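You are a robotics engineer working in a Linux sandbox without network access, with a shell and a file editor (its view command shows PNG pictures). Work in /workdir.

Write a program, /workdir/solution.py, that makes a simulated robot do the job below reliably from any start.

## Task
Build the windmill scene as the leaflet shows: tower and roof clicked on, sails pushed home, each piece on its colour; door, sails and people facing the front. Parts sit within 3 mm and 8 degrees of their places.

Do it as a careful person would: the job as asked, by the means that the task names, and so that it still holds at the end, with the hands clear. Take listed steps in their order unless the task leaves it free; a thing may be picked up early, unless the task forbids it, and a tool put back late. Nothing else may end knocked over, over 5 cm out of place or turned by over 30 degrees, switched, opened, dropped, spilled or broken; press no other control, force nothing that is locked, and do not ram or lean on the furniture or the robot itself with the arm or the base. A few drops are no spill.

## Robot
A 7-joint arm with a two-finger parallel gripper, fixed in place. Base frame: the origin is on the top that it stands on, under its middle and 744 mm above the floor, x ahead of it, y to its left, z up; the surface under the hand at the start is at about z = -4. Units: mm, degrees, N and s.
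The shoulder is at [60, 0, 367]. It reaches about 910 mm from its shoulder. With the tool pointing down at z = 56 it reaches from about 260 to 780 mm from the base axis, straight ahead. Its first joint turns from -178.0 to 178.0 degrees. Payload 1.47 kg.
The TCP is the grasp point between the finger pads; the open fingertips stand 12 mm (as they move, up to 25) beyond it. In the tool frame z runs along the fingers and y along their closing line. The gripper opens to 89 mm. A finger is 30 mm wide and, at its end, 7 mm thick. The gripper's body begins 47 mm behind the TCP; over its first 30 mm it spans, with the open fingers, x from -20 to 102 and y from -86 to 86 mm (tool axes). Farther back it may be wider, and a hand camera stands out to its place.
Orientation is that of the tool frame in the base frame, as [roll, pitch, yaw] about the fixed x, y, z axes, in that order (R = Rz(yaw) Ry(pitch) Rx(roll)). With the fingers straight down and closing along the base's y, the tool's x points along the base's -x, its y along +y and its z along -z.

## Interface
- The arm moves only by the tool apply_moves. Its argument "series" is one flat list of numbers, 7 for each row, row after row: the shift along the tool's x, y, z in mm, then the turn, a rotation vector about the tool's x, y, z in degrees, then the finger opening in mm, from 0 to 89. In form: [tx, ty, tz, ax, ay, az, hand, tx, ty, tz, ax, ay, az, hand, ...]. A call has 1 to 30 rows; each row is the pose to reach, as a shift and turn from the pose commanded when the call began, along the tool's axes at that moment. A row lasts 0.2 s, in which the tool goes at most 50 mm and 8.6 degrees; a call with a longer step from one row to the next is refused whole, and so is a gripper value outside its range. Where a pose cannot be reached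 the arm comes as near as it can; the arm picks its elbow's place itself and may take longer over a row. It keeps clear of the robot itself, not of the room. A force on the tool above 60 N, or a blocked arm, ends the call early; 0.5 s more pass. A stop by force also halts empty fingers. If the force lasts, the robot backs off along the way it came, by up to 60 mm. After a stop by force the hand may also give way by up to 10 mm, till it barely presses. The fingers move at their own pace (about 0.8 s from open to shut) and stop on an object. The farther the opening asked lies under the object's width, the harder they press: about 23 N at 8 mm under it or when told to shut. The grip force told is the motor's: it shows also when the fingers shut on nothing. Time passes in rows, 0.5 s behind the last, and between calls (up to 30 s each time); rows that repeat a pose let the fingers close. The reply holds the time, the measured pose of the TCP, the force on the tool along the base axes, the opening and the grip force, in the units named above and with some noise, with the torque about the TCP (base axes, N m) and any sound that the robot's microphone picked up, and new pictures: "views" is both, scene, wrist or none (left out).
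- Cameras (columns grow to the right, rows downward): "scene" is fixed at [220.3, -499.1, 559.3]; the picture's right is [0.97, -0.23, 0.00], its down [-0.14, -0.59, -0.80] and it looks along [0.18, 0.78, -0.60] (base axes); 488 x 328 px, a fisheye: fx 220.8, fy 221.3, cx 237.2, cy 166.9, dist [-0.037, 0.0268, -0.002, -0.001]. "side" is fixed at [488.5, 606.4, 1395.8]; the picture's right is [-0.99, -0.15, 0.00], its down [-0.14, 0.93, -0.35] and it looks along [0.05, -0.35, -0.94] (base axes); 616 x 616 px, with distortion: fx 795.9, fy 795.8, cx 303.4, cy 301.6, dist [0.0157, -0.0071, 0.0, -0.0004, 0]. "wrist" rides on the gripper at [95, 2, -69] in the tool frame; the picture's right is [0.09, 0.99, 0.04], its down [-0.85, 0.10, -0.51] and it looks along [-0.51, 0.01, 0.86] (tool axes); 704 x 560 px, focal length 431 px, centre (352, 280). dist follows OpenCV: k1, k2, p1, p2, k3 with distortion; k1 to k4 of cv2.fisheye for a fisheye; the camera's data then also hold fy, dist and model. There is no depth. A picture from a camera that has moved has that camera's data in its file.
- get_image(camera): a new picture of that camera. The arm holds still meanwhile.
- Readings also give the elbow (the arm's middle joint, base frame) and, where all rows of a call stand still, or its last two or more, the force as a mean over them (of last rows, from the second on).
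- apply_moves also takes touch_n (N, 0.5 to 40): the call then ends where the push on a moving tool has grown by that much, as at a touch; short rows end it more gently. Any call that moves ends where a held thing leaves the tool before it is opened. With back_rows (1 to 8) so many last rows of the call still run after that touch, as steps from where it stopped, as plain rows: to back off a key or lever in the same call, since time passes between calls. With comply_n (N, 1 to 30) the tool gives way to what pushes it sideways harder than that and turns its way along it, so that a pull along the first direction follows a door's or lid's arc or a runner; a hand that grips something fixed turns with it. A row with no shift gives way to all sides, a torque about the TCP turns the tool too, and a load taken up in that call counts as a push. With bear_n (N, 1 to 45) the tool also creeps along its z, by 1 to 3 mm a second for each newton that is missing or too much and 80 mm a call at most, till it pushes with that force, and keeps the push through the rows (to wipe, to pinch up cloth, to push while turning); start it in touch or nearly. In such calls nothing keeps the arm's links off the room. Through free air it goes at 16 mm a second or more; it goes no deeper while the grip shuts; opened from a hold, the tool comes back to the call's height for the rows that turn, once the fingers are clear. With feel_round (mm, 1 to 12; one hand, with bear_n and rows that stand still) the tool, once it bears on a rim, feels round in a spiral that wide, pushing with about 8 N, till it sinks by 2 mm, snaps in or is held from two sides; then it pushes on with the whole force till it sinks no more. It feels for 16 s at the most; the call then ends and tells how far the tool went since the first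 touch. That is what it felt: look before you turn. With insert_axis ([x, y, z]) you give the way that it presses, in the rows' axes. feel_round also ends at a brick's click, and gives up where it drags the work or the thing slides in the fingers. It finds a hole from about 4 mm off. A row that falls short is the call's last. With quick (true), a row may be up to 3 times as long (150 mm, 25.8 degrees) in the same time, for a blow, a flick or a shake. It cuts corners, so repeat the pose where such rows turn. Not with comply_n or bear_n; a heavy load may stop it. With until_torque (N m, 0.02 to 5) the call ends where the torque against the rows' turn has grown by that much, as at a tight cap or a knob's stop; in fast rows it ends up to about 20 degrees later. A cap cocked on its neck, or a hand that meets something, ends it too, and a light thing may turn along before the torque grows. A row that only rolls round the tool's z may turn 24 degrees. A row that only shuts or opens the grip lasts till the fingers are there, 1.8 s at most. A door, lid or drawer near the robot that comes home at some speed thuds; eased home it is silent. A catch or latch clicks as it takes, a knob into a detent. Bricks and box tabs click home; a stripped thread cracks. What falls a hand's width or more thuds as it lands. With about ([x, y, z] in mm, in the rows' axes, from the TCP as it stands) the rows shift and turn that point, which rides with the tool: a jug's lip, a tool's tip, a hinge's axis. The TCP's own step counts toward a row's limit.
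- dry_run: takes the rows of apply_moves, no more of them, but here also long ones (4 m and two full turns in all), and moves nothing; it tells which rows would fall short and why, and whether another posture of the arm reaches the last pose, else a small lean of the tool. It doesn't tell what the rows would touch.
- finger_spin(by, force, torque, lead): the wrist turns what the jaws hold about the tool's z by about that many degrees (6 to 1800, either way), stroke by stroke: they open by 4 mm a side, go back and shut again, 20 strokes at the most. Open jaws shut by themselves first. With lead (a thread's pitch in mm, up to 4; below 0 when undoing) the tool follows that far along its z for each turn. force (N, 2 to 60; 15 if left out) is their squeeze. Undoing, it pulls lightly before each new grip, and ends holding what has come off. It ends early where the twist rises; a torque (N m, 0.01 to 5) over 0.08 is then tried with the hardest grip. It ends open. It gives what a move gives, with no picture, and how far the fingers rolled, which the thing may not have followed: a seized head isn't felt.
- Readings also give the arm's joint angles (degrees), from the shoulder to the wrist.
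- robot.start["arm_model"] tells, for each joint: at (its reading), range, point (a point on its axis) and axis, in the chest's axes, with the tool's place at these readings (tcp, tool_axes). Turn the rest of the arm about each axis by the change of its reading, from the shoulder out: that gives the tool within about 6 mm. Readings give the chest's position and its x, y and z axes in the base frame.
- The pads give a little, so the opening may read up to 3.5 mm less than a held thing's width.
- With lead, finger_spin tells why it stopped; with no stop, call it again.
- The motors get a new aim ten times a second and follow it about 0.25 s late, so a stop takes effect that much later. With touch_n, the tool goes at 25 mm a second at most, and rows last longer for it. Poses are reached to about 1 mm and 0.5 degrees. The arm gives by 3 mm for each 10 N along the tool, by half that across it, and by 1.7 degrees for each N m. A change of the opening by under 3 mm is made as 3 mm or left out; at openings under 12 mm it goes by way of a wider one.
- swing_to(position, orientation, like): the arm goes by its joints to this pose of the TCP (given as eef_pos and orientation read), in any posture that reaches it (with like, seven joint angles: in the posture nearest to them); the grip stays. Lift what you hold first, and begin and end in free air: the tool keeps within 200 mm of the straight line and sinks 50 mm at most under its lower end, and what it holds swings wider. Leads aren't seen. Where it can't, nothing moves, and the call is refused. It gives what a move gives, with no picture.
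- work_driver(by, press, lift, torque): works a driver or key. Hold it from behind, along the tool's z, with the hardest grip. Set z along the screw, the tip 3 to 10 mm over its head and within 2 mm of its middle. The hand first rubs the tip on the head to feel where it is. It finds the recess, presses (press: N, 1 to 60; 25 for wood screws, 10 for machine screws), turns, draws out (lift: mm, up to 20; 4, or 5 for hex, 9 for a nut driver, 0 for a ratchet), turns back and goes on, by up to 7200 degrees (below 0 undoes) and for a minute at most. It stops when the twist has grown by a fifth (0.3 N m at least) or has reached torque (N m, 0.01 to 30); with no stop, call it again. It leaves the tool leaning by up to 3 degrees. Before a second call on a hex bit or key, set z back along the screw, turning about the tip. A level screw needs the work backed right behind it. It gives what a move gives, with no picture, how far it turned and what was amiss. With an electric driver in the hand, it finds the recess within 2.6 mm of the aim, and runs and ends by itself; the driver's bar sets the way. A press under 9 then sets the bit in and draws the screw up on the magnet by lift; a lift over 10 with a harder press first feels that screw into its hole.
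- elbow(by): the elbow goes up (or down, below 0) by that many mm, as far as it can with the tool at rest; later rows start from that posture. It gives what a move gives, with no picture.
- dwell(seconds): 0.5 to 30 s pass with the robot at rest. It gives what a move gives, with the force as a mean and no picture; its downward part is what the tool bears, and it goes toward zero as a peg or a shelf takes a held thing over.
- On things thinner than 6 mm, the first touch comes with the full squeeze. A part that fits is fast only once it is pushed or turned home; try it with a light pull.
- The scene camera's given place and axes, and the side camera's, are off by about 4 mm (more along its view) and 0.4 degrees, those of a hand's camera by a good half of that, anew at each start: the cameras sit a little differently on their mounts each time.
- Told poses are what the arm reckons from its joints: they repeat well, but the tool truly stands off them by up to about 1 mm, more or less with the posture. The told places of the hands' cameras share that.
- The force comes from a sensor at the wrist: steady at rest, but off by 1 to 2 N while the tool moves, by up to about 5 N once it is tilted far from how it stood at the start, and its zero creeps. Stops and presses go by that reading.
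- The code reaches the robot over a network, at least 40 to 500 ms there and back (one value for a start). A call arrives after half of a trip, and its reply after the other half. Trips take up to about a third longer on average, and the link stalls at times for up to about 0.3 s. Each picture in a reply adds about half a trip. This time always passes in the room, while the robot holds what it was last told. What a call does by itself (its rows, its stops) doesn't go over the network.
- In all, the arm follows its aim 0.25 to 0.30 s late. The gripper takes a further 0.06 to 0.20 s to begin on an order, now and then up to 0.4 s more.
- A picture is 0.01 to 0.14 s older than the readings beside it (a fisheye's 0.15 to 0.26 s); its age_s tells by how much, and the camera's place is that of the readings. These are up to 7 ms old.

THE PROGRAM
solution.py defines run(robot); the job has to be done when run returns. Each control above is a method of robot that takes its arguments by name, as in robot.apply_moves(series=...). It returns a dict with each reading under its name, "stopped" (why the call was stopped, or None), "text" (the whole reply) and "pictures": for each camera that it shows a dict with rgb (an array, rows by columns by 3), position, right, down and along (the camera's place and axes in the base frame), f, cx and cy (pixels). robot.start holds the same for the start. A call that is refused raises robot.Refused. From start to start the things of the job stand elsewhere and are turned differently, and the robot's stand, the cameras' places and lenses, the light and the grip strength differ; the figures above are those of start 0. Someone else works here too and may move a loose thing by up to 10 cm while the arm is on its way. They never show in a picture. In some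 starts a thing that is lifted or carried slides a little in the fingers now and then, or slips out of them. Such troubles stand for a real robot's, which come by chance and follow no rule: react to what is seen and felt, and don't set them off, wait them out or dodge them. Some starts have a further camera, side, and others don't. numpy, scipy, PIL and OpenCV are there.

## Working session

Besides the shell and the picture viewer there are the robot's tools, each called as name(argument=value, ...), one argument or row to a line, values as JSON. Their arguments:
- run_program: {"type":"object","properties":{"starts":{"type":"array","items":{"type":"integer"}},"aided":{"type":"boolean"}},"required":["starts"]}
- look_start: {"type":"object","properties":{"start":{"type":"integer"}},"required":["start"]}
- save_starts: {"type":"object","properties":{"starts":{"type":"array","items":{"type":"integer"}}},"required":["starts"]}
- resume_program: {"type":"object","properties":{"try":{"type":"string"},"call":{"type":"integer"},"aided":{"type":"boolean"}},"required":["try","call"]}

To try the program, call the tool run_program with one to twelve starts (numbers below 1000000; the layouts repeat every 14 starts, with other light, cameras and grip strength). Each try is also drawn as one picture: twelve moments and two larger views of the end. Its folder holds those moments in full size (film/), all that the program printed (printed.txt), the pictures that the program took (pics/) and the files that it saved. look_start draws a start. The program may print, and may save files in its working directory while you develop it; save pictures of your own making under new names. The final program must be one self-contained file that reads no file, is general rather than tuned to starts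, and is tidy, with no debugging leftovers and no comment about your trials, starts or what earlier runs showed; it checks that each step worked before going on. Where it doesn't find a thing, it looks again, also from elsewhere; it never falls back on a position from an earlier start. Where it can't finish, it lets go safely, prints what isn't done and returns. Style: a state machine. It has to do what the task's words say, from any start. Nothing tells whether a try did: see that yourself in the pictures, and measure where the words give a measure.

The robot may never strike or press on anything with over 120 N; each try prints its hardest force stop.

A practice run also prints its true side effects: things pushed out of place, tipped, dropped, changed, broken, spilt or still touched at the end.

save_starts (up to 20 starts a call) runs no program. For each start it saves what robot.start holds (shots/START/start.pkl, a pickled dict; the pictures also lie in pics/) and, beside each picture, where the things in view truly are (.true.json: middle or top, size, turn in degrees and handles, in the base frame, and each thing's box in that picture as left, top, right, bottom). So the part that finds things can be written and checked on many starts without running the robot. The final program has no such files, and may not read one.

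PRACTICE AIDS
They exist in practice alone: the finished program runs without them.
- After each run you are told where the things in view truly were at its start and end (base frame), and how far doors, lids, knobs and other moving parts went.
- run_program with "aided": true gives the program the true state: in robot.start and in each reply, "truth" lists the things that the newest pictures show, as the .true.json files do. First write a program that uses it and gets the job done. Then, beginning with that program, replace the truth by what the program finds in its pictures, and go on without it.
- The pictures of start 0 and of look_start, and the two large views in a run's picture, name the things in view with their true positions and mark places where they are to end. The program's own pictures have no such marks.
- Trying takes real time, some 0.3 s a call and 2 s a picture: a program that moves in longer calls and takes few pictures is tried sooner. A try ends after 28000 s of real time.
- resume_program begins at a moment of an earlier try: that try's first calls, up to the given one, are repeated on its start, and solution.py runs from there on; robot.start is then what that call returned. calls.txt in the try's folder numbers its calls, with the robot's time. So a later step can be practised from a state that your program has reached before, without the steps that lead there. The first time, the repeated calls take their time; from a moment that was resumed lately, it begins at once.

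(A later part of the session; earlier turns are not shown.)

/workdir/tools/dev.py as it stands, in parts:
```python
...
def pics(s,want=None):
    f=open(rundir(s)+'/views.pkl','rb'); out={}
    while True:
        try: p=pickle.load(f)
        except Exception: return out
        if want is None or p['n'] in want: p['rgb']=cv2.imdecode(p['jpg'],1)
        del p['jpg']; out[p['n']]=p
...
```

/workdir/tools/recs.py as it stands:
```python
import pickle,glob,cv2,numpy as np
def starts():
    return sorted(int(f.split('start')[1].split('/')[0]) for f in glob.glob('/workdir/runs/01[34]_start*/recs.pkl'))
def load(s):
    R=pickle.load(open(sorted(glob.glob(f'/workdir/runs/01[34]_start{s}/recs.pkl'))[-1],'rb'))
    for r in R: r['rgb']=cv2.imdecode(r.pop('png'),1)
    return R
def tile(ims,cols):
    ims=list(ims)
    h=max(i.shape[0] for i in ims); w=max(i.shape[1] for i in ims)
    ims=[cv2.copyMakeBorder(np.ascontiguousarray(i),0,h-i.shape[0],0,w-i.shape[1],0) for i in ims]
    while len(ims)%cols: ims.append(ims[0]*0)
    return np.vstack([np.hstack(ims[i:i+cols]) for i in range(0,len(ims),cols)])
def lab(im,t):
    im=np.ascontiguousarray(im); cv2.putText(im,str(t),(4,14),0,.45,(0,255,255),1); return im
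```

```bash
cd /workdir && cat src/40_body.py exp/trace.py; cat tools/sec.sh
```

```text
# ---------------------------------------------------------------- the robot's body

WIDE_OPEN = 89
FAR = 30                # gaps beyond this count alike

# Boxes are rows of (x from, x to, y from, y to, z from, z to, radius of the edges) in their link's frame.
HAND = [(-22, 28, -53, 53, -85, -47, 6), (-38, 38, -53, 53, -155, -85, 16), (-57, -30, -16, 16, -124, -83, 2),
        (70, 113, -24, 22, -106, -57, 8), (30, 85, -12, 12, -135, -90, 8), (-20, 20, -62, 0, -185, -150, 8),
        (-42, 42, -42, 42, -310, -115, 40)]
UPPER_ARM = [(-60, 60, -60, 60, -300, 0, 58), (-10, 110, -100, 100, -60, 60, 55)]
FOREARM = [(-50, 50, -75, 116, -60, 50, 35), (-50, 50, -50, 116, -330, 0, 45)]
WRIST = [(-120, 50, -70, 60, -50, 50, 45)]


def fingertip(opening):
    """How far the fingertips stand beyond the TCP: the fingers swing on links of 55 mm."""
    return np.sqrt(55 ** 2 - (opening / 2 - 8.9) ** 2) - 30.5


def finger_boxes(opening):
    inner, tip = opening / 2, fingertip(opening)
    spans = [(0, 7.5, -10, 0), (0, 14.5, -45, -10), (2, 25, -58, -36), (0, 41, -100, -50)]
    return [(-16, 16, *sorted((side * (inner + a), side * (inner + b))), tip + back, tip + front, 2)
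            for side in (-1, 1) for a, b, back, front in spans]


def box_gaps(points, boxes):
    """Distances of points from boxes, negative inside."""
    radius = boxes[..., 6]
    beyond = np.maximum(boxes[..., 0:6:2] - points, points - boxes[..., 1:6:2]) + radius[..., None]
    outside = np.maximum(beyond, 0)
    return np.sqrt(np.einsum("...i,...i", outside, outside)) - radius


def lowest(poses, boxes):
    """How low some boxes reach in each pose of their frame."""
    boxes = np.asarray(boxes)
    core = boxes[:, :6].reshape(-1, 3, 2) + boxes[:, 6, None, None] * [1, -1]
    return ((poses[:, None, 2, :3, None] * core).min(3).sum(2) - boxes[:, 6]).min(1) + poses[:, 2, 3]


def box_corners(box):
    return np.array(list(product(box[0:2], box[2:4], box[4:6])), float)


def column(middle, radius, top):
    angle, height = lattice((0, 360, 700 / radius), (0, top, 14)).T
    return np.add(middle, radius * heading(angle) + height[:, None] * Z)


# The robot's own stand: its plate, the foot under it and the mast behind.
PLATE = (-145, 144, -131, 226, 76, 104)
STAND = np.vstack([lattice((*PLATE[0:2], 9), (*PLATE[2:4], 9), (*PLATE[4:6], 28)),
                   column((0, 0, 0), 116, 76), column((-108, 178, 0), 45, 900)])


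class Obstacles:
    """Points that the robot has to keep clear of, in bundles of neighbours, and the table top."""

    def __init__(self, points, table):
        points = np.resize(np.float32(points), (1, 2 ** int(np.ceil(np.log2(len(points)))), 3))
        while points.shape[1] > 32:
            widest = np.ptp(points, axis=1).argmax(1)
            order = np.take_along_axis(points, widest[:, None, None], 2).argsort(1)
            points = np.take_along_axis(points, order, 1).reshape(2 * len(points), -1, 3)
        self.points, self.table = points, table
        self.middles = (points.max(1) + points.min(1)) / 2
        self.radii = norm(points - self.middles[:, None]).max(1)

    def gaps(self, poses, boxes):
        """How near a link's boxes come to anything, for each of the link's poses."""
        poses, boxes = np.float32(poses), np.float32(boxes)
        if len(poses) > 100:
            return np.concatenate([self.gaps(some, boxes) for some in np.array_split(poses, 2)])
        gaps = np.minimum(lowest(poses, boxes) - self.table, FAR)
        axes, places = poses[:, :3, :3], origin(poses)[:, None]
        middles = (self.middles - places) @ axes
        whole = np.where([1, 0, 1, 0, 1, 0, 1], boxes.min(0), boxes.max(0))
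        pose, bundle = np.nonzero(box_gaps(middles, whole) - self.radii < gaps[:, None])
        rough = box_gaps(middles[pose, bundle][:, None], boxes)
        np.minimum.at(gaps, pose, rough.min(1) + self.radii[bundle])
        pair, box = np.nonzero(rough - self.radii[bundle, None] < gaps[pose, None])
        pose, bundle = pose[pair], bundle[pair]
        fine = box_gaps((self.points[bundle] - places[pose]) @ axes[pose], boxes[box, None])
        np.minimum.at(gaps, pose, fine.min(1))
        return gaps


def pose_in(reading):
    pose = shift(reading["eef_pos"])
    pose[:3, :3] = Rotation.from_euler("xyz", reading["orientation"], degrees=True).as_matrix()
    return pose


class Chain:
    """The arm's joints.  Every method takes and gives many postures or poses at once."""

    def __init__(self, start):
        model = start["arm_model"]
        self.at, self.limits = np.array(model["at"]), np.array(model["range"]).T
        self.shoulder = np.add(model["point"][0], start["chest position"])
        self.points = np.add(model["point"], start["chest position"])
        self.axes = unit(model["axis"])
        self.crosses = np.cross(np.eye(3), self.axes[:, None])
        self.tool = pose_in(start)
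        self.links = [(joint, self.frame(*axes), boxes) for joint, axes, boxes in
                      [(2, (2, 3, 2), UPPER_ARM), (4, (5, 5, 4), FOREARM), (5, (5, 5, 6), WRIST)]]

    def frame(self, point, y, z):
        frame = shift(self.points[point])
        frame[:3, :3] = np.stack([np.cross(self.axes[y], self.axes[z]), self.axes[y], self.axes[z]], 1)
        return frame

    def motions(self, joints):
        """How each link is moved from where it is at the start."""
        angle = np.radians(joints - self.at)[..., None, None]
        own = np.tile(np.eye(4), angle.shape)
        own[..., :3, :3] += np.sin(angle) * self.crosses + (1 - np.cos(angle)) * (self.crosses @ self.crosses)
        own[..., :3, 3] = self.points - np.einsum("njab,jb->nja", own[..., :3, :3], self.points)
        for joint in range(1, 7):
            own[:, joint] = own[:, joint - 1] @ own[:, joint]
        return own

    def poses(self, joints):
        return self.motions(joints)[:, 6] @ self.tool

    def jacobians(self, joints):
        """The tool's poses, and how the joints move it; 5 mm count as much as a degree."""
        motions = self.motions(joints)
        tool = motions[:, 6] @ self.tool
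        axes = np.einsum("njab,jb->nja", motions[..., :3, :3], self.axes)
        points = np.einsum("njab,jb->nja", motions[..., :3, :3], self.points) + origin(motions)
        sweep = np.radians(np.cross(axes, origin(tool)[:, None] - points)) / 5
        return tool, np.concatenate([sweep, axes], 2).swapaxes(1, 2)

    def plain_postures(self, goals):
        """First guesses: the arm in one plane, elbow up, with its last joint turned to suit."""
        joints = np.tile([0.0, 10, 0, 115, 0, 45, 0], (len(goals), 1))
        joints[:, 0] = bearing(origin(goals) - 150 * goals[:, :3, 2] - self.shoulder)
        tool = self.poses(joints)
        tool = swivel(tool[:, :3, 2], goals[:, :3, 2]) @ tool
        joints[:, 6] = turn_of(inverse(tool) @ goals)[:, 2]
        return joints

    def solve(self, goals, like=None, rounds=20):
        """Postures that come as near as they can to the goals, and how awkward each is (infinite if short)."""
        joints = self.plain_postures(goals) if like is None else np.array(like, float)
        for left in range(rounds, -1, -1):
            tool, jacobian = self.jacobians(joints)
            error = np.hstack([(origin(goals) - origin(tool)) / 5, turn_of(goals @ inverse(tool))])
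            square = jacobian @ jacobian.swapaxes(1, 2)
            if left:
                wish = -joints * [0, 0, 0.5, 0, 0.25, 0, 0]
                wish[:, 6] = np.clip(joints[:, 6], -155, 155) - joints[:, 6]
                wish *= like is None and left > 4
                rest = error - np.einsum("nij,nj->ni", jacobian, wish)
                step = wish + (np.linalg.solve(square + 2e-3 * np.eye(6), rest[..., None]) * jacobian).sum(1)
                joints += step / np.maximum(1, abs(step).max(1, keepdims=True) / 20)
                if like is None:
                    joints[:, 6] = wrap(joints[:, 6])
                joints[:, 3] = np.maximum(joints[:, 3], 27)
        slack = np.minimum(joints - self.limits[0], self.limits[1] - joints).min(1)
        agility = np.sqrt(abs(np.linalg.eigvalsh(square)[:, 0]))
        strain = (8 / np.maximum(slack, 1)) ** 2 + (0.1 / (agility + 1e-3)) ** 2 + (joints[:, 2] / 60) ** 2
        return joints, np.where((norm(error) < 0.15) & (slack > 3), strain, np.inf)

    def gaps(self, joints, obstacles):
        """How near the arm's links come to anything in each posture."""
        motions = self.motions(joints)
        return np.min([obstacles.gaps(motions[:, joint] @ frame, boxes) for joint, frame, boxes in self.links], 0)

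# ---------------------------------------------------------------- development trace (not part of the final program)
import sys, time, pickle, os, traceback
def run(robot):
    sys.stdout=open('log.txt','w',buffering=1); t0=time.time(); cv2.setNumThreads(1)
    np.set_printoptions(suppress=True,precision=1,linewidth=220)
    G=globals(); T={}; N=[0,0]; vf=open('views.pkl','wb')
    def note(r):
        for t in r.get('truth') or []:
            if 'centre' in t and any(w in t['name'] for w in ('figure','mill ','sail c','clay','hill')):
                if 'cypress' in t['name']:
                    T['cyp']=[u for u in r['truth'] if 'cypress' in u['name']]
                else: T[t['name']]=[t]
    def truth(part,pose):
        key={'sails':'sail c'}.get(part.name,part.name.replace('left ','').replace('right ',''))
        c=[t for l in T.values() for t in l if key in t['name']]
        if not c or pose is None: return ''
        h=part.kind.hull; mid=carry(pose,(h.max(0)+h.min(0))/2); t=min(c,key=lambda t:norm(mid-t['centre']))
        return ' ERR %s yaw %.1f tilt %.1f/%s'%(mid-t['centre'],wrap(yaw_of(pose)-t['yaw'],part.kind.period) if part.kind.period>15 else 0,tilt_of(pose),t['tilt'])
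    class Proxy:
        Refused=robot.Refused; start=robot.start
        def __getattr__(s,name):
            def call(**k):
                r=getattr(robot,name)(**k); N[0]+=1
                if name=='get_image':
                    note(r); p=dict(r['pictures']['wrist']); p['jpg']=cv2.imencode('.png',p.pop('rgb'),[cv2.IMWRITE_PNG_COMPRESSION,1])[1]; S=B.scene
                    p.update(n=N[1],w=B.arm.width,truth=r.get('truth'),fix=S.camera.fix,gain=S.camera.gain,mount=S.camera.mount,scale=S.scale,table=S.table,part=B.part and B.part.name,
                             load=B.arm.load and B.arm.load.pose,poses={q.name:(q.pose,q.seated) for q in S.known()})
                    pickle.dump(p,vf); vf.flush(); print('  pic',N[1],'call',N[0],np.array(p['position']),'az %.0f el %.0f'%(bearing(-np.array(p['along'])),angle_between(np.array(p['along']),Z)-90)); N[1]+=1
                elif r['stopped'] or r.get('heard') or 'touch_n' in k or (name=='apply_moves' and cur[0] in VERBOSE):
                    print('   ',N[0],name,np.array(k.get('series',[0]*7)[-7:]),'at',r['eef_pos'],'F',r.get('mean force',r['contact_force']),'w',r['grip_width'],(r['stopped'] or '').replace('the force on the tool changed by as much as was asked','touch')[:22 if 'as was asked' in str(r['stopped']) else 200],r.get('heard') or '',*(['FEEL',r['text'].split('chest axes')[1][55:].replace('\n',' '),r['text'].split('time_s')[0]] if 'feel_round' in k else []))
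                if name=='swing_to' and abs(np.subtract(r['joint angles'],k['like'])).max()>12: print('    posture',np.array(r['joint angles']),np.array(k['like']))
                return r
            return call
    VERBOSE=('seat','press'); cur=['']
    def wrapf(owner,name,after):
        f=getattr(owner,name) if owner else G[name]
        def g(*a,**k):
            r=f(*a,**k); after(r,*a); return r
        if owner: setattr(owner,name,g)
        else: G[name]=g
    def d(a,b):
        e=inverse(a)@b; return '%s %s'%(origin(e),turn_of(e))
    def a_sight(r,shape,views,pose,pivot,*rest):
        who=sys._getframe(2).f_code.co_name
        p=[q for q in (B.part,B.scene.hill,*B.scene.parts) if q and shape in (q.kind.shape,q.kind.seated)][0]
        if who!='fit_loose': print('  ',who,p.name,len(views),'q %.2f'%r.quality,d(pivot,r.pose@inverse(pose)@pivot),truth(p,r.pose))
        else: Q.append(round(float(r.quality),2))
    Q=[]
    def a_search(r,S,p,views):
        print('   search',p.name,len(views),r,Q,p.pose is not None and p.middle,truth(p,p.pose)); Q.clear()
    wrapf(None,'sight',a_sight); wrapf(Scene,'search',a_search)
    wrapf(Scene,'measure_hill',lambda r,S,*a:print('   hill %.2f scale %.3f'%(r,S.scale),origin(S.hill.pose),'%.1f'%yaw_of(S.hill.pose),'fix',d(np.eye(4),S.camera.fix)))
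    wrapf(Scene,'sits_well',lambda r,S,p,*a:print('   SITS',p.name,r,d(S.goal(p,p.pose)@shift(p.kind.middle),p.pose@shift(p.kind.middle))))
    def a_grip(r,arm,S,p,*a):
        if r.pose is None: print('   grip none'); return
        pit=np.arcsin(-r.pose[2,0]); tip=carry(r.pose,fingertip(p.kind.width)*Z); x=unit(r.pose[:3,0]*[1,1,0]); aside=-(tip@x)/np.cos(pit)
        print('   grip cost %.1f pitch %.0f aside %.0f h %.0f spin %.0f'%(r.cost,np.degrees(pit),aside,(tip[2]-aside*np.sin(pit))/S.scale,bearing(x)),r.joints)
    wrapf(Arm,'reach',lambda r,arm,*a:cur[0]=='seat' and print('      off',origin(arm.pose)-origin(arm.aim),turn_of(arm.pose@inverse(arm.aim))))
    wrapf(None,'choose_grip',a_grip)
    wrapf(Arm,'set_fingers',lambda r,arm,o:o==0 and print('   gripped',arm.width,arm.squeeze,'of %.1f'%B.part.kind.width))
    def a_travel(r,arm,goal,joints,obs):
        if r: return
        N.append(0); print('   no route',len(N)-2,arm.joints,joints)
        if len(N)<40: pickle.dump(dict(a=arm.joints,b=joints,load=arm.load and tuple(arm.load),w=arm.width,points=obs.points.reshape(-1,3),table=obs.table,start={k:v for k,v in robot.start.items() if k!='pictures'}),open('route%d.pkl'%(len(N)-2),'wb'))
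    wrapf(Arm,'travel',a_travel)
    wrapf(Part,'lose',lambda r,p:print('   LOST',p.name,sys._getframe(2).f_code.co_name))
    for st in State:
        n=st.name.lower()
        if hasattr(Builder,n):
            def g(s,f=getattr(Builder,n),n=n):
                cur[0]=n
                if n=='choose' and (time.time()-t0>2400 or s.visits[State.RECOVER]>9 or os.path.exists('/workdir/tmp/stop')): print('GIVEUP'); return State.FINISH
                if s.visits[State.RECOVER]>14 and n!='finish': return State.FINISH
                if n!='choose': print('==',n.upper(),s.part and s.part.name,'call',N[0],'t %.0f cpu %.0f'%(time.time()-t0,time.process_time()))
                try: return f(s)
                except Setback as e: print('SETBACK',end=' '); raise
            setattr(Builder,n,g)
    note(robot.start); B=Builder(Proxy())
    try: B.run()
    except Exception: print('CRASH',traceback.format_exc())
    print('END calls',N[:2],'t %.0f cpu %.0f'%(time.time()-t0,time.process_time()))
#!/bin/bash
# sec.sh start 'regex of state header' [exclude]
d=$(ls -d /workdir/runs/*_start$1 2>/dev/null | tail -1); [ -d /workdir/runs/$1 ] && d=/workdir/runs/$1
awk -v p="$2" '/^== /{on=($0~p)} on' $d/log.txt | grep -v -E "^  pic|posture${3:+|$3}" | sed 's/apply_moves //; s/  */ /g' | cut -c1-${W:-230}
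```

```bash
cd /workdir && for s in 42 43 44 45 46 47 48 49; do echo "#### $s"; awk '/^== /{h=$0} /FEEL/{print h; print substr($0,1,260)}' runs/017_start$s/log.txt | sed 's/  */ /g' | awk 'NR%2==1{h=$2" "$3; next} {print h" | "$0}' | cut -c1-260 | awk '{k=$1" "$2; c[k]++; if(c[k]<=2) print}'; done
```

```text
#### 42
SEAT tower |  122 apply_moves [0 0 0 0 0 0 0] at [674.3, 114.9, 120.6] F [-0.44, 0.27, -1.84] w 59.5 FEEL 
#### 43
SEAT roof |  206 apply_moves [0 0 0 0 0 0 0] at [341.9, 278.9, 153.0] F [-0.48, -0.19, 1.54] w 54.3 stopped in row 2: it sank and bears again, or is held from two sides; the commanded pose is now the measured one FEEL topped in row 2: it sank and bears again, 
#### 44
SEAT sails |  248 apply_moves [0 0 0 0 0 0 0] at [599.2, -299.9, 144.5] F [2.1, -0.55, 0.9] w 17.6 stopped in row 2: it sank and bears again, or is held from two sides; the commanded pose is now the measured one FEEL topped in row 2: it sank and bears again, o
SEAT sails |  253 apply_moves [0 0 0 0 0 0 0] at [587.7, -300.3, 143.9] F [2.04, -0.59, 1.31] w 17.6 stopped in row 2: it sank and bears again, or is held from two sides; the commanded pose is now the measured one FEEL topped in row 2: it sank and bears again,
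#### 45
SEAT sails |  266 apply_moves [0 0 0 0 0 0 0] at [590.4, 142.0, 166.1] F [-0.99, 0.89, -0.69] w 20.1 stopped in row 2: it sank and bears again, or is held from two sides; the commanded pose is now the measured one FEEL topped in row 2: it sank and bears again,
SEAT sails |  271 apply_moves [0 0 0 0 0 0 0] at [595.9, 145.6, 172.1] F [-1.19, 1.68, 0.15] w 20.1 stopped in row 2: it sank and bears again, or is held from two sides; the commanded pose is now the measured one FEEL topped in row 2: it sank and bears again, 
SEAT right |  599 apply_moves [0 0 0 0 0 0 0] at [490.8, -65.8, 74.8] F [-0.73, -0.3, 1.8] w 27.9 FEEL 1.0]] 
#### 46
SEAT sails |  236 apply_moves [0 0 0 0 0 0 0] at [459.8, 113.1, 165.1] F [-0.65, 0.25, -0.98] w 20.0 stopped in row 2: it sank and bears again, or is held from two sides; the commanded pose is now the measured one FEEL topped in row 2: it sank and bears again,
SEAT sails |  241 apply_moves [0 0 0 0 0 0 0] at [464.2, 106.8, 163.9] F [-1.93, 1.32, -1.72] w 20.0 stopped in row 2: it sank and bears again, or is held from two sides; the commanded pose is now the measured one FEEL topped in row 2: it sank and bears again,
SEAT left |  414 apply_moves [0 0 0 0 0 0 0] at [592.9, 109.6, 75.9] F [-0.69, 0.0, 1.48] w 28.8 FEEL 1.0]] 
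#### 47
#### 48
SEAT right |  317 apply_moves [0 0 0 0 0 0 0] at [67.1, 334.2, 79.7] F [0.24, -0.82, 2.45] w 27.2 FEEL 
#### 49
```

```bash
cd /workdir && W=170 tools/sec.sh 46 'SEAT sails|CHECK sails|PICK sails' | head -120
```

```text
== PICK sails call 183 t 233 cpu 23
 grip cost 3.1 pitch 45 aside 11 h 32 spin 90 [ 44.5 59. -16.8 63.1 -32.7 69.1 -68. ]
 confirm_place sails 1 q 0.47 [ 0.3 0.7 -0. ] [0. 0. 0.] ERR [ 0.1 -0.6 0.7] yaw -0.5 tilt 0.1/0
 190 [54.1 -0.1 54. 0. 0. 0. 33. ] at [689.1, 251.7, 84.1] F [0.16, -0.13, 0.05] w 33.1 
 gripped 20.5 27.4 of 21.0
== SEAT sails call 193 t 251 cpu 25
 measure_load sails 1 q 0.30 [-0. -0.3 0.3] [-0. -0.1 -4.1] ERR [-0.1 -0.7 0.3] yaw -0.3 tilt 90.1/90
 measure_load sails 1 q 0.25 [-0.6 0.5 0.5] [-0.9 2.2 -1.5] ERR [ 2.2 -2.1 -1.8] yaw -1.5 tilt 93.8/90
 refit hill 1 q 0.61 [0.1 0. 0.6] [ 0. -0. -0.] ERR [ 0.4 -0.8 1.9] yaw 0.1 tilt 0.0/0
 refit tower 1 q 0.47 [ 0. -0.6 0.1] [ 0. 0. -0.1] ERR [-0.3 -1.2 0.4] yaw -0.0 tilt 0.0/0
 refit roof 0 q 0.00 [0. 0. 0.] [0. 0. 0.] ERR [-0.3 -1.3 2. ] yaw -0.3 tilt 0.0/0
 199 [25.2 -0.2 24.2 -0.1 0. 0.1 0. ] at [427.3, 136.1, 163.8] F [0.2, -0.17, -0.57] w 20.5 
 off [ 0. -0.1 0.4] [-0.1 0. 0. ]
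 measure_load sails 1 q 0.30 [-0. -0.3 0.3] [-0. -0.1 -4.2] ERR [-0.9 -0.9 1.3] yaw -0.3 tilt 90.1/90
 measure_load sails 1 q 0.29 [-5. 0. 0.4] [1. 1.4 2.7] ERR [ 1.1 -1.2 0.5] yaw -0.5 tilt 106.5/90
 refit hill 2 q 0.60 [-0. -0.2 0.1] [ 0. -0. 0.] ERR [ 0.2 -0.6 2. ] yaw 0.1 tilt 0.0/0
 refit tower 2 q 0.46 [-0. 0.2 0. ] [0. 0. 0.1] ERR [-0.3 -1.1 0.5] yaw 0.1 tilt 0.0/0
 refit roof 0 q 0.00 [-0. 0. 0.] [0. 0. 0.] ERR [-0.3 -1.2 2.2] yaw -0.2 tilt 0.0/0
 201 [ 7.4 -0.2 7.2 -0.1 -0.1 -0.2 0. ] at [435.2, 129.8, 163.0] F [0.05, -0.14, -0.58] w 20.5 
 off [-0.2 -0. -0.6] [ 0. -0.2 -0.1]
 202 [35. 0.1 35.1 -0. 0. 0. 0. ] at [470.0, 101.9, 163.4] F [-0.1, 0.3, -0.2] w 20.5 stopped in row 29: tou 
 203 [ 0. -0. 0. 0. 0. 0. 0.] at [470.0, 101.9, 163.2] F [-0.03, -0.01, -0.44] w 20.5 
 204 [-0.2 -0. 0.2 0. 0. 0. 0. ] at [470.0, 101.9, 163.2] F [-0.06, -0.03, -0.47] w 20.5 
 205 [-0.2 -0. 0.2 0. 0. 0. 0. ] at [470.0, 101.9, 163.2] F [-0.05, -0.03, -0.46] w 20.5 
 206 [-0.2 -0. 0.2 0. 0. 0. 0. ] at [470.0, 101.9, 163.2] F [-0.06, -0.05, -0.45] w 20.5 
 207 [-0.2 -0. 0.2 0. 0. 0. 0. ] at [469.9, 102.1, 162.2] F [-0.11, -0.18, 0.29] w 20.5 
 208 [-0.1 0. 0.1 0. 0. 0. 0. ] at [469.9, 102.2, 162.5] F [-0.39, -0.04, 0.78] w 20.5 
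 209 [ 0. -0. 0. 0. 0. 0. 33.] at [469.9, 102.2, 162.4] F [-0.01, -0.02, 0.14] w 32.9 
 210 [-63.2 0.3 -63.7 0.2 0.1 0.1 33. ] at [400.0, 158.6, 162.6] F [0.1, -0.5, -0.2] w 32.9 
== CHECK sails call 210 t 284 cpu 26
 refit hill 2 q 0.62 [ 0.1 0.1 -0.2] [ 0. 0. -0.] ERR [ 0.3 -0.7 1.8] yaw 0.1 tilt 0.0/0
 refit tower 2 q 0.40 [ 0. 0.7 -0.4] [0. 0. 0.] ERR [ 0.2 -1.7 -0.1] yaw 0.0 tilt 0.0/0
 refit roof 2 q 0.63 [ 0.1 0.2 -0.4] [-0. 0. -0.] ERR [ 0.4 -2. 1.2] yaw -0.2 tilt 0.0/0
 measure_seated sails 2 q 0.31 [ 0.2 0.7 -1. ] [ 2.2 -0.3 -1.4] ERR [ 0.8 -2. 0.5] yaw -0.7 tilt 92.2/92
 SITS sails False [-0.3 -1.2 -0.7] [ 2.2 -0.3 6.6]
== PICK sails call 217 t 293 cpu 27
 grip cost 2.7 pitch 45 aside 11 h 32 spin 90 [ 43.7 8.6 3.2 145.6 -66.7 54. 138.6]
 confirm_place sails 1 q 0.33 [-0.4 1. 0. ] [-0. 0. 0.] ERR [ 0.4 -1. 0.5] yaw -0.7 tilt 92.2/92
 224 [52. -0.6 56.1 -0. 0. -0. 33. ] at [471.2, 102.5, 160.5] F [0.17, -0.06, -0.09] w 32.9 
 gripped 20.0 28.1 of 21.0
== SEAT sails call 227 t 309 cpu 29
 measure_load sails 1 q 0.29 [-0. -0.1 0.6] [-0. 0.4 -3.1] ERR [-0.1 -0.8 0.7] yaw -0.2 tilt 89.7/89
 measure_load sails 1 q 0.34 [ 2.7 -0. 0.1] [ 0. 0.2 -3.8] ERR [ 0.6 -0.8 -2.5] yaw -0.1 tilt 89.9/89
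 refit hill 1 q 0.57 [0. 0.4 0.1] [0. 0. 0.] ERR [ 0.6 -1. 1.9] yaw 0.1 tilt 0.0/0
 refit tower 1 q 0.46 [-0. -0.9 0.2] [ 0. 0. -0.1] ERR [-0.1 -1.4 0.2] yaw -0.0 tilt 0.0/0
 refit roof 0 q 0.00 [0. 0. 0.] [0. 0. 0.] ERR [ 0. -1.7 1.5] yaw -0.3 tilt 0.0/0
 232 [27.3 -1.6 22.3 -5.6 0.1 -5.5 0. ] at [429.0, 136.7, 165.6] F [0.27, -0.24, -0.74] w 20.0 
 off [ 0.1 0.1 -0.4] [0.1 0.2 0.1]
 measure_load sails 1 q 0.32 [-0. -0.6 -0. ] [-0. 0.3 -0.8] ERR [-0.1 -1. -2.3] yaw -0.2 tilt 89.6/89
 measure_load sails 1 q 0.31 [-4.5 -0.5 -0. ] [-0.8 2.2 1.5] ERR [ 0.4 -1.9 -3.1] yaw 1.9 tilt 111.6/89
 refit hill 2 q 0.53 [-0.2 -0.3 0.2] [ 0. -0. -0.] ERR [ 0.5 -0.6 2.1] yaw 0.1 tilt 0.0/0
 refit tower 2 q 0.39 [ 0.1 0.2 -0. ] [0. 0. 0.] ERR [-0. -1.3 0.3] yaw -0.0 tilt 0.0/0
 refit roof 0 q 0.00 [ 0. -0. 0.] [0. 0. 0.] ERR [ 0.1 -1.5 1.6] yaw -0.3 tilt 0.0/0
 234 [ 7. -0.8 7. -0.5 0.3 -0.6 0. ] at [437.4, 131.2, 166.2] F [0.04, -0.14, -0.64] w 20.0 
 off [0.4 0.2 0.3] [-0.1 0.1 0.1]
 235 [34.8 0.1 35.3 0. -0. 0. 0. ] at [441.2, 127.6, 165.2] F [0.1, 0.2, -0.8] w 20.0 stopped in row 6: touc 
 236 [0 0 0 0 0 0 0] at [459.8, 113.1, 165.1] F [-0.65, 0.25, -0.98] w 20.0 stopped in row 2: it sank and bears again, or is held from two sides; the commanded pose is no
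 measure_load sails 1 q 0.21 [ 0.7 0. -0. ] [-0. 0.2 -2.8] ERR [-0.9 -0.4 -0.9] yaw 0.2 tilt 89.7/87
 measure_load sails 1 q 0.25 [2.4 0.7 0.2] [0.2 3.5 1.4] ERR [0.7 0.3 3.5] yaw -3.9 tilt 110.0/87
 refit hill 2 q 0.54 [-0.1 -0.1 -0.1] [0. 0. 0.] ERR [ 0.5 -0.5 2. ] yaw 0.1 tilt 0.0/0
 refit tower 2 q 0.32 [-0.2 0.1 0. ] [ 0. -0. 0.1] ERR [ 0.2 -1.1 0.2] yaw 0.1 tilt 0.0/0
 refit roof 1 q 0.68 [-0.1 -0.3 -0.3] [-0. 0. 0.] ERR [ 0.2 -0.1 1.3] yaw -0.1 tilt 0.0/0
 238 [-3.8 0. -3.8 -0. 0. 0. 0. ] at [455.0, 116.4, 165.1] F [0.4, 0.1, -0.4] w 20.0 
 239 [-15.6 0.7 -16.2 0.6 0.4 -0.5 0. ] at [437.8, 129.9, 165.2] F [-0.03, -0.04, -0.59] w 20.0 
 off [-0.2 -0.4 -0.3] [-0.1 -0. 0.1]
 240 [34.8 0.1 35.3 0. 0. -0. 0. ] at [458.1, 113.4, 165.0] F [-0.7, -0.1, -0.9] w 20.0 stopped in row 19: tou 
 241 [0 0 0 0 0 0 0] at [464.2, 106.8, 163.9] F [-1.93, 1.32, -1.72] w 20.0 stopped in row 2: it sank and bears again, or is held from two sides; the commanded pose is no
 measure_load sails 1 q 0.17 [-0.4 0.4 0. ] [ 0. 0.3 -0.1] ERR [-3.7 1.3 -1.7] yaw -0.1 tilt 90.3/88
 measure_load sails 1 q 0.23 [-0.1 0.5 0.2] [-0.6 1.6 2.5] ERR [ 1.6 -0.9 7.6] yaw 17.2 tilt 118.5/88
 refit hill 2 q 0.52 [ 0. -0.1 0. ] [ 0. 0. -0.] ERR [ 0.4 -0.4 2. ] yaw 0.1 tilt 0.0/0
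 refit tower 2 q 0.31 [-0. 0.1 0.1] [ 0. -0. -0.] ERR [ 0.1 -1. 0.3] yaw 0.1 tilt 0.0/0
 refit roof 1 q 0.69 [ 0.1 -0.1 -0.2] [-0. 0. 0.] ERR [-0. -0. 1.2] yaw -0.1 tilt 0.0/0
 243 [-18.2 -0.4 -19. -0. 0. 0. 0. ] at [443.1, 123.4, 163.8] F [0.4, -0.1, -0.2] w 20.0 
 244 [-2.9 -1.5 -5.6 -0.6 -0.6 0.6 0. ] at [439.7, 128.6, 165.4] F [0.16, -0.15, -0.57] w 20.0 
 off [-0.4 0.1 -0. ] [0.1 0.1 0.2]
 245 [34.8 0.1 35.3 -0. -0. -0. 0. ] at [459.6, 112.2, 164.9] F [-0.3, -0.4, -1.2] w 20.0 stopped in row 18: tou 
 246 [0 0 0 0 0 0 0] at [470.9, 102.1, 162.7] F [-1.52, 0.76, -1.02] w 20.0 stopped in row 2: it sank and bears again, or is held from two sides; the commanded pose is no
 247 [-17.5 -0.1 -18.4 0. -0. 0. 0. ] at [450.8, 117.8, 162.6] F [0.0, -0.2, -0.8] w 20.0 
 248 [ -8.5 0.5 -12.8 -0.1 -0.9 0.2 0. ] at [439.7, 127.8, 165.6] F [-0.04, -0.2, -0.64] w 20.0 
 off [0.4 0.3 0.2] [-0.3 -0.2 0.3]
 249 [34.8 0.1 35.3 0. -0. 0. 0. ] at [458.3, 112.4, 165.0] F [0.2, -0.2, -1.5] w 20.0 stopped in row 17: tou 
 250 [0 0 0 0 0 0 0] at [471.0, 102.3, 162.8] F [-1.28, 1.09, -1.6] w 20.0 stopped in row 2: it sank and bears again, or is held from two sides; the commanded pose is now
 251 [-16.8 0.1 -17.5 0. -0. 0. 0. ] at [451.6, 117.6, 162.8] F [0.1, 0.1, -0.3] w 20.0 
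 252 [ -8.6 0.4 -14.3 0.4 -0.8 -0.1 0. ] at [440.0, 127.8, 166.6] F [0.14, -0.16, -0.6] w 20.0 
 off [ 0.3 -0.2 0.1] [-0.4 -0.1 -0.2]
 253 [34.8 0.1 35.3 0. -0. 0. 0. ] at [454.9, 115.7, 166.0] F [0.0, 0.2, -0.8] w 20.0 stopped in row 14: tou 
 254 [0 0 0 0 0 0 0] at [460.1, 111.8, 164.5] F [-1.98, 1.46, -1.72] w 20.0 stopped in row 2: it sank and bears again, or is held from two sides; the commanded pose is no
 255 [-13.5 0.1 -14.1 0. 0. -0. 0. ] at [444.6, 123.6, 164.5] F [-0.1, -0.5, -0.1] w 20.0 
 256 [-3. -0.6 -6.1 0.2 -0.7 -0.2 0. ] at [440.4, 129.0, 166.0] F [-0.07, -0.14, -0.6] w 20.0 
 off [-0.1 0.1 -0.5] [-0.1 -0. -0.2]
 257 [34.8 0.1 35.3 0. -0. 0. 0. ] at [454.8, 116.4, 166.0] F [-1.0, 0.1, -1.2] w 20.0 stopped in row 14: tou 
 258 [0 0 0 0 0 0 0] at [470.6, 101.9, 163.1] F [-2.19, 0.99, -1.19] w 20.0 stopped in row 2: it sank and bears again, or is held from two sides; the commanded pose is no
 259 [-13. -0. -13.9 -0. 0. 0. 0. ] at [455.5, 114.3, 163.1] F [0.2, 0.4, -0.3] w 20.0 
 260 [-12.6 -2.2 -17.5 0.5 -1.4 0.4 0. ] at [440.8, 130.0, 165.2] F [-0.13, -0.02, -0.62] w 20.0 
 off [-0. 0.6 -0.2] [-0.4 -0.1 0.1]
 261 [34.8 0.1 35.3 0. -0. 0. 0. ] at [442.6, 127.4, 164.9] F [-0.7, -0.8, -0.7] w 20.0 stopped in row 4: touc 
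 262 [0 0 0 0 0 0 0] at [460.1, 110.7, 164.6] F [-1.54, -0.33, -0.96] w 20.0 stopped in row 2: it sank and bears again, or is held from two sides; the commanded pose is n
 263 [-2.8 -0.1 -2.9 -0. 0. 0. 0. ] at [455.9, 113.6, 164.6] F [0.1, -0.3, -0.1] w 20.0 
 264 [-15.7 -2.1 -16.4 -0.5 -0.7 0.5 0. ] at [439.7, 129.4, 164.5] F [-0.12, -0.13, -0.55] w 20.0 
 off [-0.8 0.5 0.1] [-0.1 -0. 0.4]
 265 [34.8 0.1 35.3 0. -0. 0. 0. ] at [442.1, 127.6, 163.9] F [-0.5, -0.1, 0.0] w 20.0 stopped in row 4: touc 
 266 [0 0 0 0 0 0 0] at [464.4, 109.5, 164.4] F [-1.26, 0.29, -0.44] w 20.0 stopped in row 2: it sank and bears again, or is held from two sides; the commanded pose is no
 267 [-2.8 0. -2.8 -0. 0. 0. 0. ] at [460.9, 111.6, 164.7] F [0.0, -0.1, -0.3] w 20.0 
 268 [-19.1 1.4 -18.8 0.8 0.5 -0. 0. ] at [439.5, 127.5, 164.6] F [-0.07, -0.07, -0.64] w 20.0 
 off [-0.2 -0.5 0.2] [ 0.1 -0. -0. ]
 269 [34.8 0.1 35.3 0. -0. 0. 0. ] at [466.8, 105.8, 164.0] F [-0.2, -0.4, -1.1] w 20.0 stopped in row 23: tou 
 270 [0 0 0 0 0 0 0] at [470.8, 102.0, 163.9] F [-1.75, 0.99, -1.25] w 20.0 stopped in row 2: it sank and bears again, or is held from two sides; the commanded pose is no
 271 [-24.5 -0.1 -25. -0. 0. -0. 0. ] at [443.4, 124.5, 163.7] F [0.1, -0.2, -0.5] w 20.0 
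 272 [-2. 1.2 -5.7 -0. -0.1 0.1 0. ] at [439.2, 127.0, 166.4] F [-0.33, -0.14, -0.62] w 20.0 
 off [ 0.4 0.1 -0.2] [-0.1 -0. 0.2]
 273 [34.8 0.1 35.3 -0. -0. -0. 0. ] at [441.2, 125.1, 166.0] F [-1.0, 0.7, -1.6] w 20.0 stopped in row 4: touc 
 274 [0 0 0 0 0 0 0] at [458.8, 111.9, 165.0] F [-0.78, 0.55, -1.36] w 20.0 stopped in row 2: it sank and bears again, or is held from two sides; the commanded pose is no
 275 [-2.8 -0. -2.9 0. 0. 0. 0. ] at [454.8, 115.3, 165.2] F [-0.2, -0.3, -0.7] w 20.0 
 276 [-12.7 -0.1 -16.9 -0.4 -0.4 0.2 0. ] at [438.6, 129.0, 167.9] F [-0.28, -0.17, -0.73] w 20.0 
 off [-1. 1.1 0.3] [-0. 0.5 -0.1]
 277 [34.8 0.1 35.3 0. -0. 0. 0. ] at [452.3, 117.6, 167.6] F [-0.5, 0.3, -1.5] w 20.0 stopped in row 13: tou 
 278 [0 0 0 0 0 0 0] at [457.8, 112.6, 165.0] F [-2.42, 1.77, -1.55] w 20.0 stopped in row 2: it sank and bears again, or is held from two sides; the commanded pose is no
 279 [-11.3 0. -11.8 -0. 0. -0. 0. ] at [445.0, 123.7, 164.8] F [-0.2, -0.1, 0.2] w 20.0 
 280 [-3.1 -1.5 -7.3 -0. -0.7 -0.2 0. ] at [440.6, 129.3, 167.6] F [-0.28, -0.18, -0.47] w 20.0 
 off [ 0. 0.2 -0. ] [ 0.1 -0. -0.1]
```

```bash
cd /workdir && awk '/^== /{on=($0~"sails")} on' runs/017_start46/log.txt | grep -E "^==|pic" | head -30; cat tools/show.py tools/multi.py; sed -n 1,200p tools/dev.py
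```

```text
== INSPECT sails call 179 t 227 cpu 22
  pic 42 call 181 [618.1 374.4 163.3] az 120 el 32
  pic 43 call 183 [721.   92.2 162.8] az -80 el 32
== PICK sails call 183 t 233 cpu 23
  pic 44 call 188 [637.2 346.1 156.8] az 117 el 10
== SEAT sails call 193 t 251 cpu 25
  pic 45 call 198 [415.  149.3 270.1] az 143 el 80
  pic 46 call 200 [442.2 127.2 271.1] az 143 el 80
== CHECK sails call 210 t 284 cpu 26
  pic 47 call 213 [367.2 188.  247.9] az 140 el 32
  pic 48 call 217 [577.9 251.9 269.9] az 60 el 32
== PICK sails call 217 t 293 cpu 27
  pic 49 call 222 [421.2 161.5 267.5] az 114 el 76
== SEAT sails call 227 t 309 cpu 29
  pic 50 call 231 [416.3 148.1 269.9] az 145 el 80
  pic 51 call 233 [453.4 139.2 271.8] az 105 el 78
  pic 52 call 237 [484.8 116.7 271.1] az 101 el 77
  pic 53 call 242 [487.9 112.  270.2] az 105 el 76
== RECOVER sails call 307 t 574 cpu 30
== PARK sails call 309 t 577 cpu 30
  pic 54 call 310 [415.4 148.5 270.5] az 144 el 80
== INSPECT sails call 318 t 591 cpu 30
  pic 55 call 322 [538.1 290.3 155.7] az -0 el 32
  pic 56 call 326 [308.8 422.8 155.1] az 120 el 32
== PICK sails call 326 t 597 cpu 31
  pic 57 call 331 [379.7 292.3 273. ] az -36 el 80
== SEAT sails call 336 t 611 cpu 33
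  pic 58 call 341 [316.6 225.7 144.9] az 143 el 9
  pic 59 call 343 [341.2 202.3 149. ] az 143 el 11
== CHECK sails call 354 t 642 cpu 33
# show.py run pics... [part=name] [size=N] [next] [plain]: overlay of known poses; with part: crop
from dev import *
a=sys.argv[2:]; o=dict(x.split('=') for x in a if '=' in x); ns=[n for x in a if x[0].isdigit() for n in (range(int(x.split('-')[0]),int(x.split('-')[-1])+1))]
P=pics(sys.argv[1],ns); last=P[max(P)]; K=part_kinds(last['scale']); K['hill']=hill_kind(last['scale']); ims=[]
for n in ns:
    p=P[n]; v=view_of(p,last); q=P.get(n+1,p) if 'next' in a else p; poses=dict(q['poses'])
    if p['load'] is not None: poses[p['part']]=(v.tool@(p['load'] if q['load'] is None else q['load']),False)
    if 'part' in o:
        nm=p['part'] if o['part']=='' else [k for k in K if k.startswith(o['part'])][0]; pose,seated=poses.get(nm) or p['poses'][nm]
        im=overlay(v,K[nm].seated if seated else K[nm].shape,inverse(v.pose)@pose,size=int(o.get('size',300)),draw='plain' not in a)
    else:
        im=np.ascontiguousarray((255*np.clip((v.rgb*v.camera.gain)[:,:,::-1]/255,0,1)**.7).astype(np.uint8))
        for nm,(pose,seated) in poses.items():
            sh=K[nm].seated if seated else K[nm].shape; fr=inverse(v.pose)@pose; pts=carry(fr,sh.edges.middle[sh.outline_seen(origin(inverse(fr)))[0]])
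            if 'plain' not in a:
                for px in v.pixels(pts[v.shows(pts)]): cv2.circle(im,(int(px[0]*8),int(px[1]*8)),4,(0,255,255),-1,cv2.LINE_AA,3)
        k=int(o.get('size',480))/im.shape[1]; im=cv2.resize(im[::-1,::-1],None,fx=k,fy=k,interpolation=cv2.INTER_AREA)
    ims.append(lab(im,n))
cv2.imwrite('/workdir/tmp/a.png',tile(ims,min(len(ims),int(o.get('cols',1500//ims[0].shape[1])))))
# multi.py run:pic ... [opts]
import sys,subprocess,cv2
sys.path.insert(0,'/workdir/tools'); from recs import *
a=[x for x in sys.argv[1:] if ':' in x]; o=[x for x in sys.argv[1:] if ':' not in x]; ims=[]
for x in a:
    r,p=x.split(':')
    subprocess.run(['python','/workdir/tools/show.py',r,*p.split(','),*[y for y in o if 'cols' not in y],'cols=99']); im=cv2.imread('/workdir/tmp/a.png'); ims+=np.hsplit(im,len(p.split(',')))
cv2.imwrite('/workdir/tmp/a.png',tile(ims,min(len(ims),1560//ims[0].shape[1])))
import sys,time,pickle,glob,os
sys.path.insert(0,'/workdir/tools')
from recs import *
for _f in sorted(glob.glob('/workdir/src/*.py')): exec(compile(open(_f).read(),_f,'exec'))
np.set_printoptions(suppress=True,precision=2,linewidth=200)
def overlay(v,shape,frame,half=None,size=256,draw=True):
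    idx,l,r=shape.outline_seen(origin(inverse(frame))); px=v.pixels(carry(frame,shape.edges.middle[idx]))
    c=(px.max(0)+px.min(0))/2; h=half or (px.max(0)-px.min(0)).max()/2+8; k=size/(2*h)
    A=np.array([[k,0,-k*(c[0]-h)],[0,k,-k*(c[1]-h)]])
    im=cv2.warpAffine((255*np.clip((v.rgb*v.camera.gain)[:,:,::-1]/255,0,1)**.7).astype(np.uint8),A,(size,size),flags=cv2.INTER_CUBIC)
    if draw:
        for p in (px@A[:,:2].T+A[:,2])[v.shows(carry(frame,shape.edges.middle[idx]))]: cv2.circle(im,(int(p[0]*8),int(p[1]*8)),4,(0,255,255),-1,cv2.LINE_AA,3)
    return np.ascontiguousarray(im[::-1,::-1])
def truths(R):
    T=[]
    for r in R:
        for t in r['truth'] or []:
            if 'centre' not in t: continue
            same=[i for i,u in enumerate(T) if u['name']==t['name'] and (norm(np.subtract(u['centre'],t['centre']))<22 or any(w in t['name'] for w in ('figure','mill ','sail c','sack','well','hill')))]
            if same: T[same[0]]=t
            else: T.append(t)
    return T
def kind_of(name):
    for k in ('hill','tower','roof','cypress','sack','well','miller','shepherd','drummer','lavender seller','water carrier'):
        if k in name and any(w in name for w in('figure','mill ','clay','plaster')): return k
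    if name=='sail cross': return 'sails'
class Cam: pass
def shapes():
    SH={'hill':Shape(hill_skins()),'tower':Shape(tower_skins()),'roof':Shape(roof_skins()),'sails':Shape(sails_skins()),'cypress':Shape(cypress_skins()),'sack':Shape(sack_skins()),'well':Shape(well_skins())}
    SH.update({k:Shape(figure_skins(*v)) for k,v in FIGURES.items()}); return SH
def scene(s):
    st=pickle.load(open(f'/workdir/shots/{s}/start.pkl','rb')); cam=Camera(st); d=pickle.load(open(f'/workdir/tmp/scene{s}.pkl','rb'))
    cam.fix,cam.gain=d['fix'],d['gain']; S=Scene(cam)
    for k in ('scale','table','zone','open','walls','clutter'): setattr(S,k,d[k])
    S.hill.pose=d['hill']; S.hill.kind=hill_kind(S.scale); S.lay_out_parts()
    for p,q in zip(S.parts,d["poses"]): p.set_loose(q)
    return st,S
def truth_of(p,T):
    return min([t for t in T if kind_of(t['name'])==p.name.replace('left ','').replace('right ','')],key=lambda t:norm((p.middle-t['centre'])[:2]))
def rundir(s): return s if '_' in str(s) and os.path.isdir(str(s)) else os.path.dirname(sorted(glob.glob(f'/workdir/runs/{s}/views.pkl' if '_' in str(s) else f'/workdir/runs/*_start{s}/views.pkl'))[-1])
def pics(s,want=None):
    f=open(rundir(s)+'/views.pkl','rb'); out={}
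    while True:
        try: p=pickle.load(f)
        except Exception: return out
        if want is None or p['n'] in want: p['rgb']=cv2.imdecode(p['jpg'],1)
        del p['jpg']; out[p['n']]=p
def view_of(p,ref=None):
    c=Cam(); r=ref or p; c.mount,c.fix,c.gain=r['mount'],r['fix'],r['gain']; return View(c,p,p['w'])
def survey_of(s):
    log=open(rundir(s)+'/log.txt').read().split('   hill ')[0]; n=log.count('  pic ')
    P=pics(s,range(n+7)); ref=P[n]; V=[view_of(P[i],ref) for i in range(n)]; c=V[0].camera
    S=Scene(c); S.scale,S.table=ref['scale'],ref['table']; S.hill.kind=hill_kind(S.scale); S.hill.set_loose(ref['poses']['hill'][0]); S.lay_out_parts()
    for v in V: v.camera=c
    for p in S.parts:
        if p.name in ref['poses']: p.set_loose(ref['poses'][p.name][0])
    return P,V,S
def plan_image(S,V,extra=None):
    g=PLAN+S.table*Z; acc=np.zeros(PLAN.shape); cnt=np.zeros(PLAN.shape[:2])
    for v in V:
        q=carry(inverse(v.pose),g); ok=v.shows(q); acc[ok]+=v.rgb.reshape(-1,3)[v.index(q[ok])]*v.camera.gain; cnt+=ok
    im=(255*np.clip(acc/np.maximum(cnt,1)[...,None]/255,0,1)**.7)[...,::-1].astype(np.uint8)
    pts=S.points() if extra is None else extra; pts=pts[np.argsort(pts[:,2])]
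    im[cell_at(pts)]=cv2.applyColorMap(np.uint8(np.clip(pts[:,2]/1.6,0,255))[:,None],cv2.COLORMAP_JET)[:,0]
    return np.ascontiguousarray(im[::-1,::-1])
```

```bash
cd /workdir/tools && python show.py 46 45-48 58 59 part=sails size=480 next && echo ok; cd ..; python - <<'E'
import sys; sys.path.insert(0,'tools')
from dev import *
P=pics(46,[])
for n in (43,44,45,46,47,48,58,59,60,61):
    print(n,[t for t in P[n]['truth'] if t['name']=='sail cross'])
E
```

```text
ok
43 [{'name': 'sail cross', 'centre': [694.0, 244.0, 38.0], 'size': [159.0, 159.0, 78.0], 'yaw': -152.0, 'tilt': 0, 'foot_top_z': [-1.0, 77.0]}]
44 [{'name': 'sail cross', 'centre': [694.0, 244.0, 38.0], 'size': [159.0, 159.0, 78.0], 'yaw': -152.0, 'tilt': 0, 'foot_top_z': [-1.0, 77.0]}]
45 [{'name': 'sail cross', 'centre': [435.0, 130.0, 153.0], 'size': [159.0, 159.0, 78.0], 'yaw': 51.0, 'tilt': 90, 'foot_top_z': [73.0, 232.0]}]
46 [{'name': 'sail cross', 'centre': [463.0, 108.0, 153.0], 'size': [159.0, 159.0, 78.0], 'yaw': 51.0, 'tilt': 90, 'foot_top_z': [74.0, 233.0]}]
47 [{'name': 'sail cross', 'centre': [505.0, 74.0, 152.0], 'size': [159.0, 159.0, 78.0], 'yaw': 51.0, 'tilt': 92, 'foot_top_z': [71.0, 233.0]}]
48 [{'name': 'sail cross', 'centre': [505.0, 74.0, 152.0], 'size': [159.0, 159.0, 78.0], 'yaw': 51.0, 'tilt': 92, 'foot_top_z': [71.0, 233.0]}]
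58 [{'name': 'sail cross', 'centre': [436.0, 130.0, 152.0], 'size': [159.0, 159.0, 78.0], 'yaw': 52.0, 'tilt': 90, 'foot_top_z': [73.0, 232.0]}]
59 [{'name': 'sail cross', 'centre': [461.0, 108.0, 152.0], 'size': [159.0, 159.0, 78.0], 'yaw': 52.0, 'tilt': 88, 'foot_top_z': [71.0, 232.0]}]
60 [{'name': 'sail cross', 'centre': [504.0, 73.0, 152.0], 'size': [159.0, 159.0, 78.0], 'yaw': 51.0, 'tilt': 92, 'foot_top_z': [71.0, 233.0]}]
61 [{'name': 'sail cross', 'centre': [504.0, 73.0, 152.0], 'size': [159.0, 159.0, 78.0], 'yaw': 51.0, 'tilt': 92, 'foot_top_z': [71.0, 233.0]}]
```

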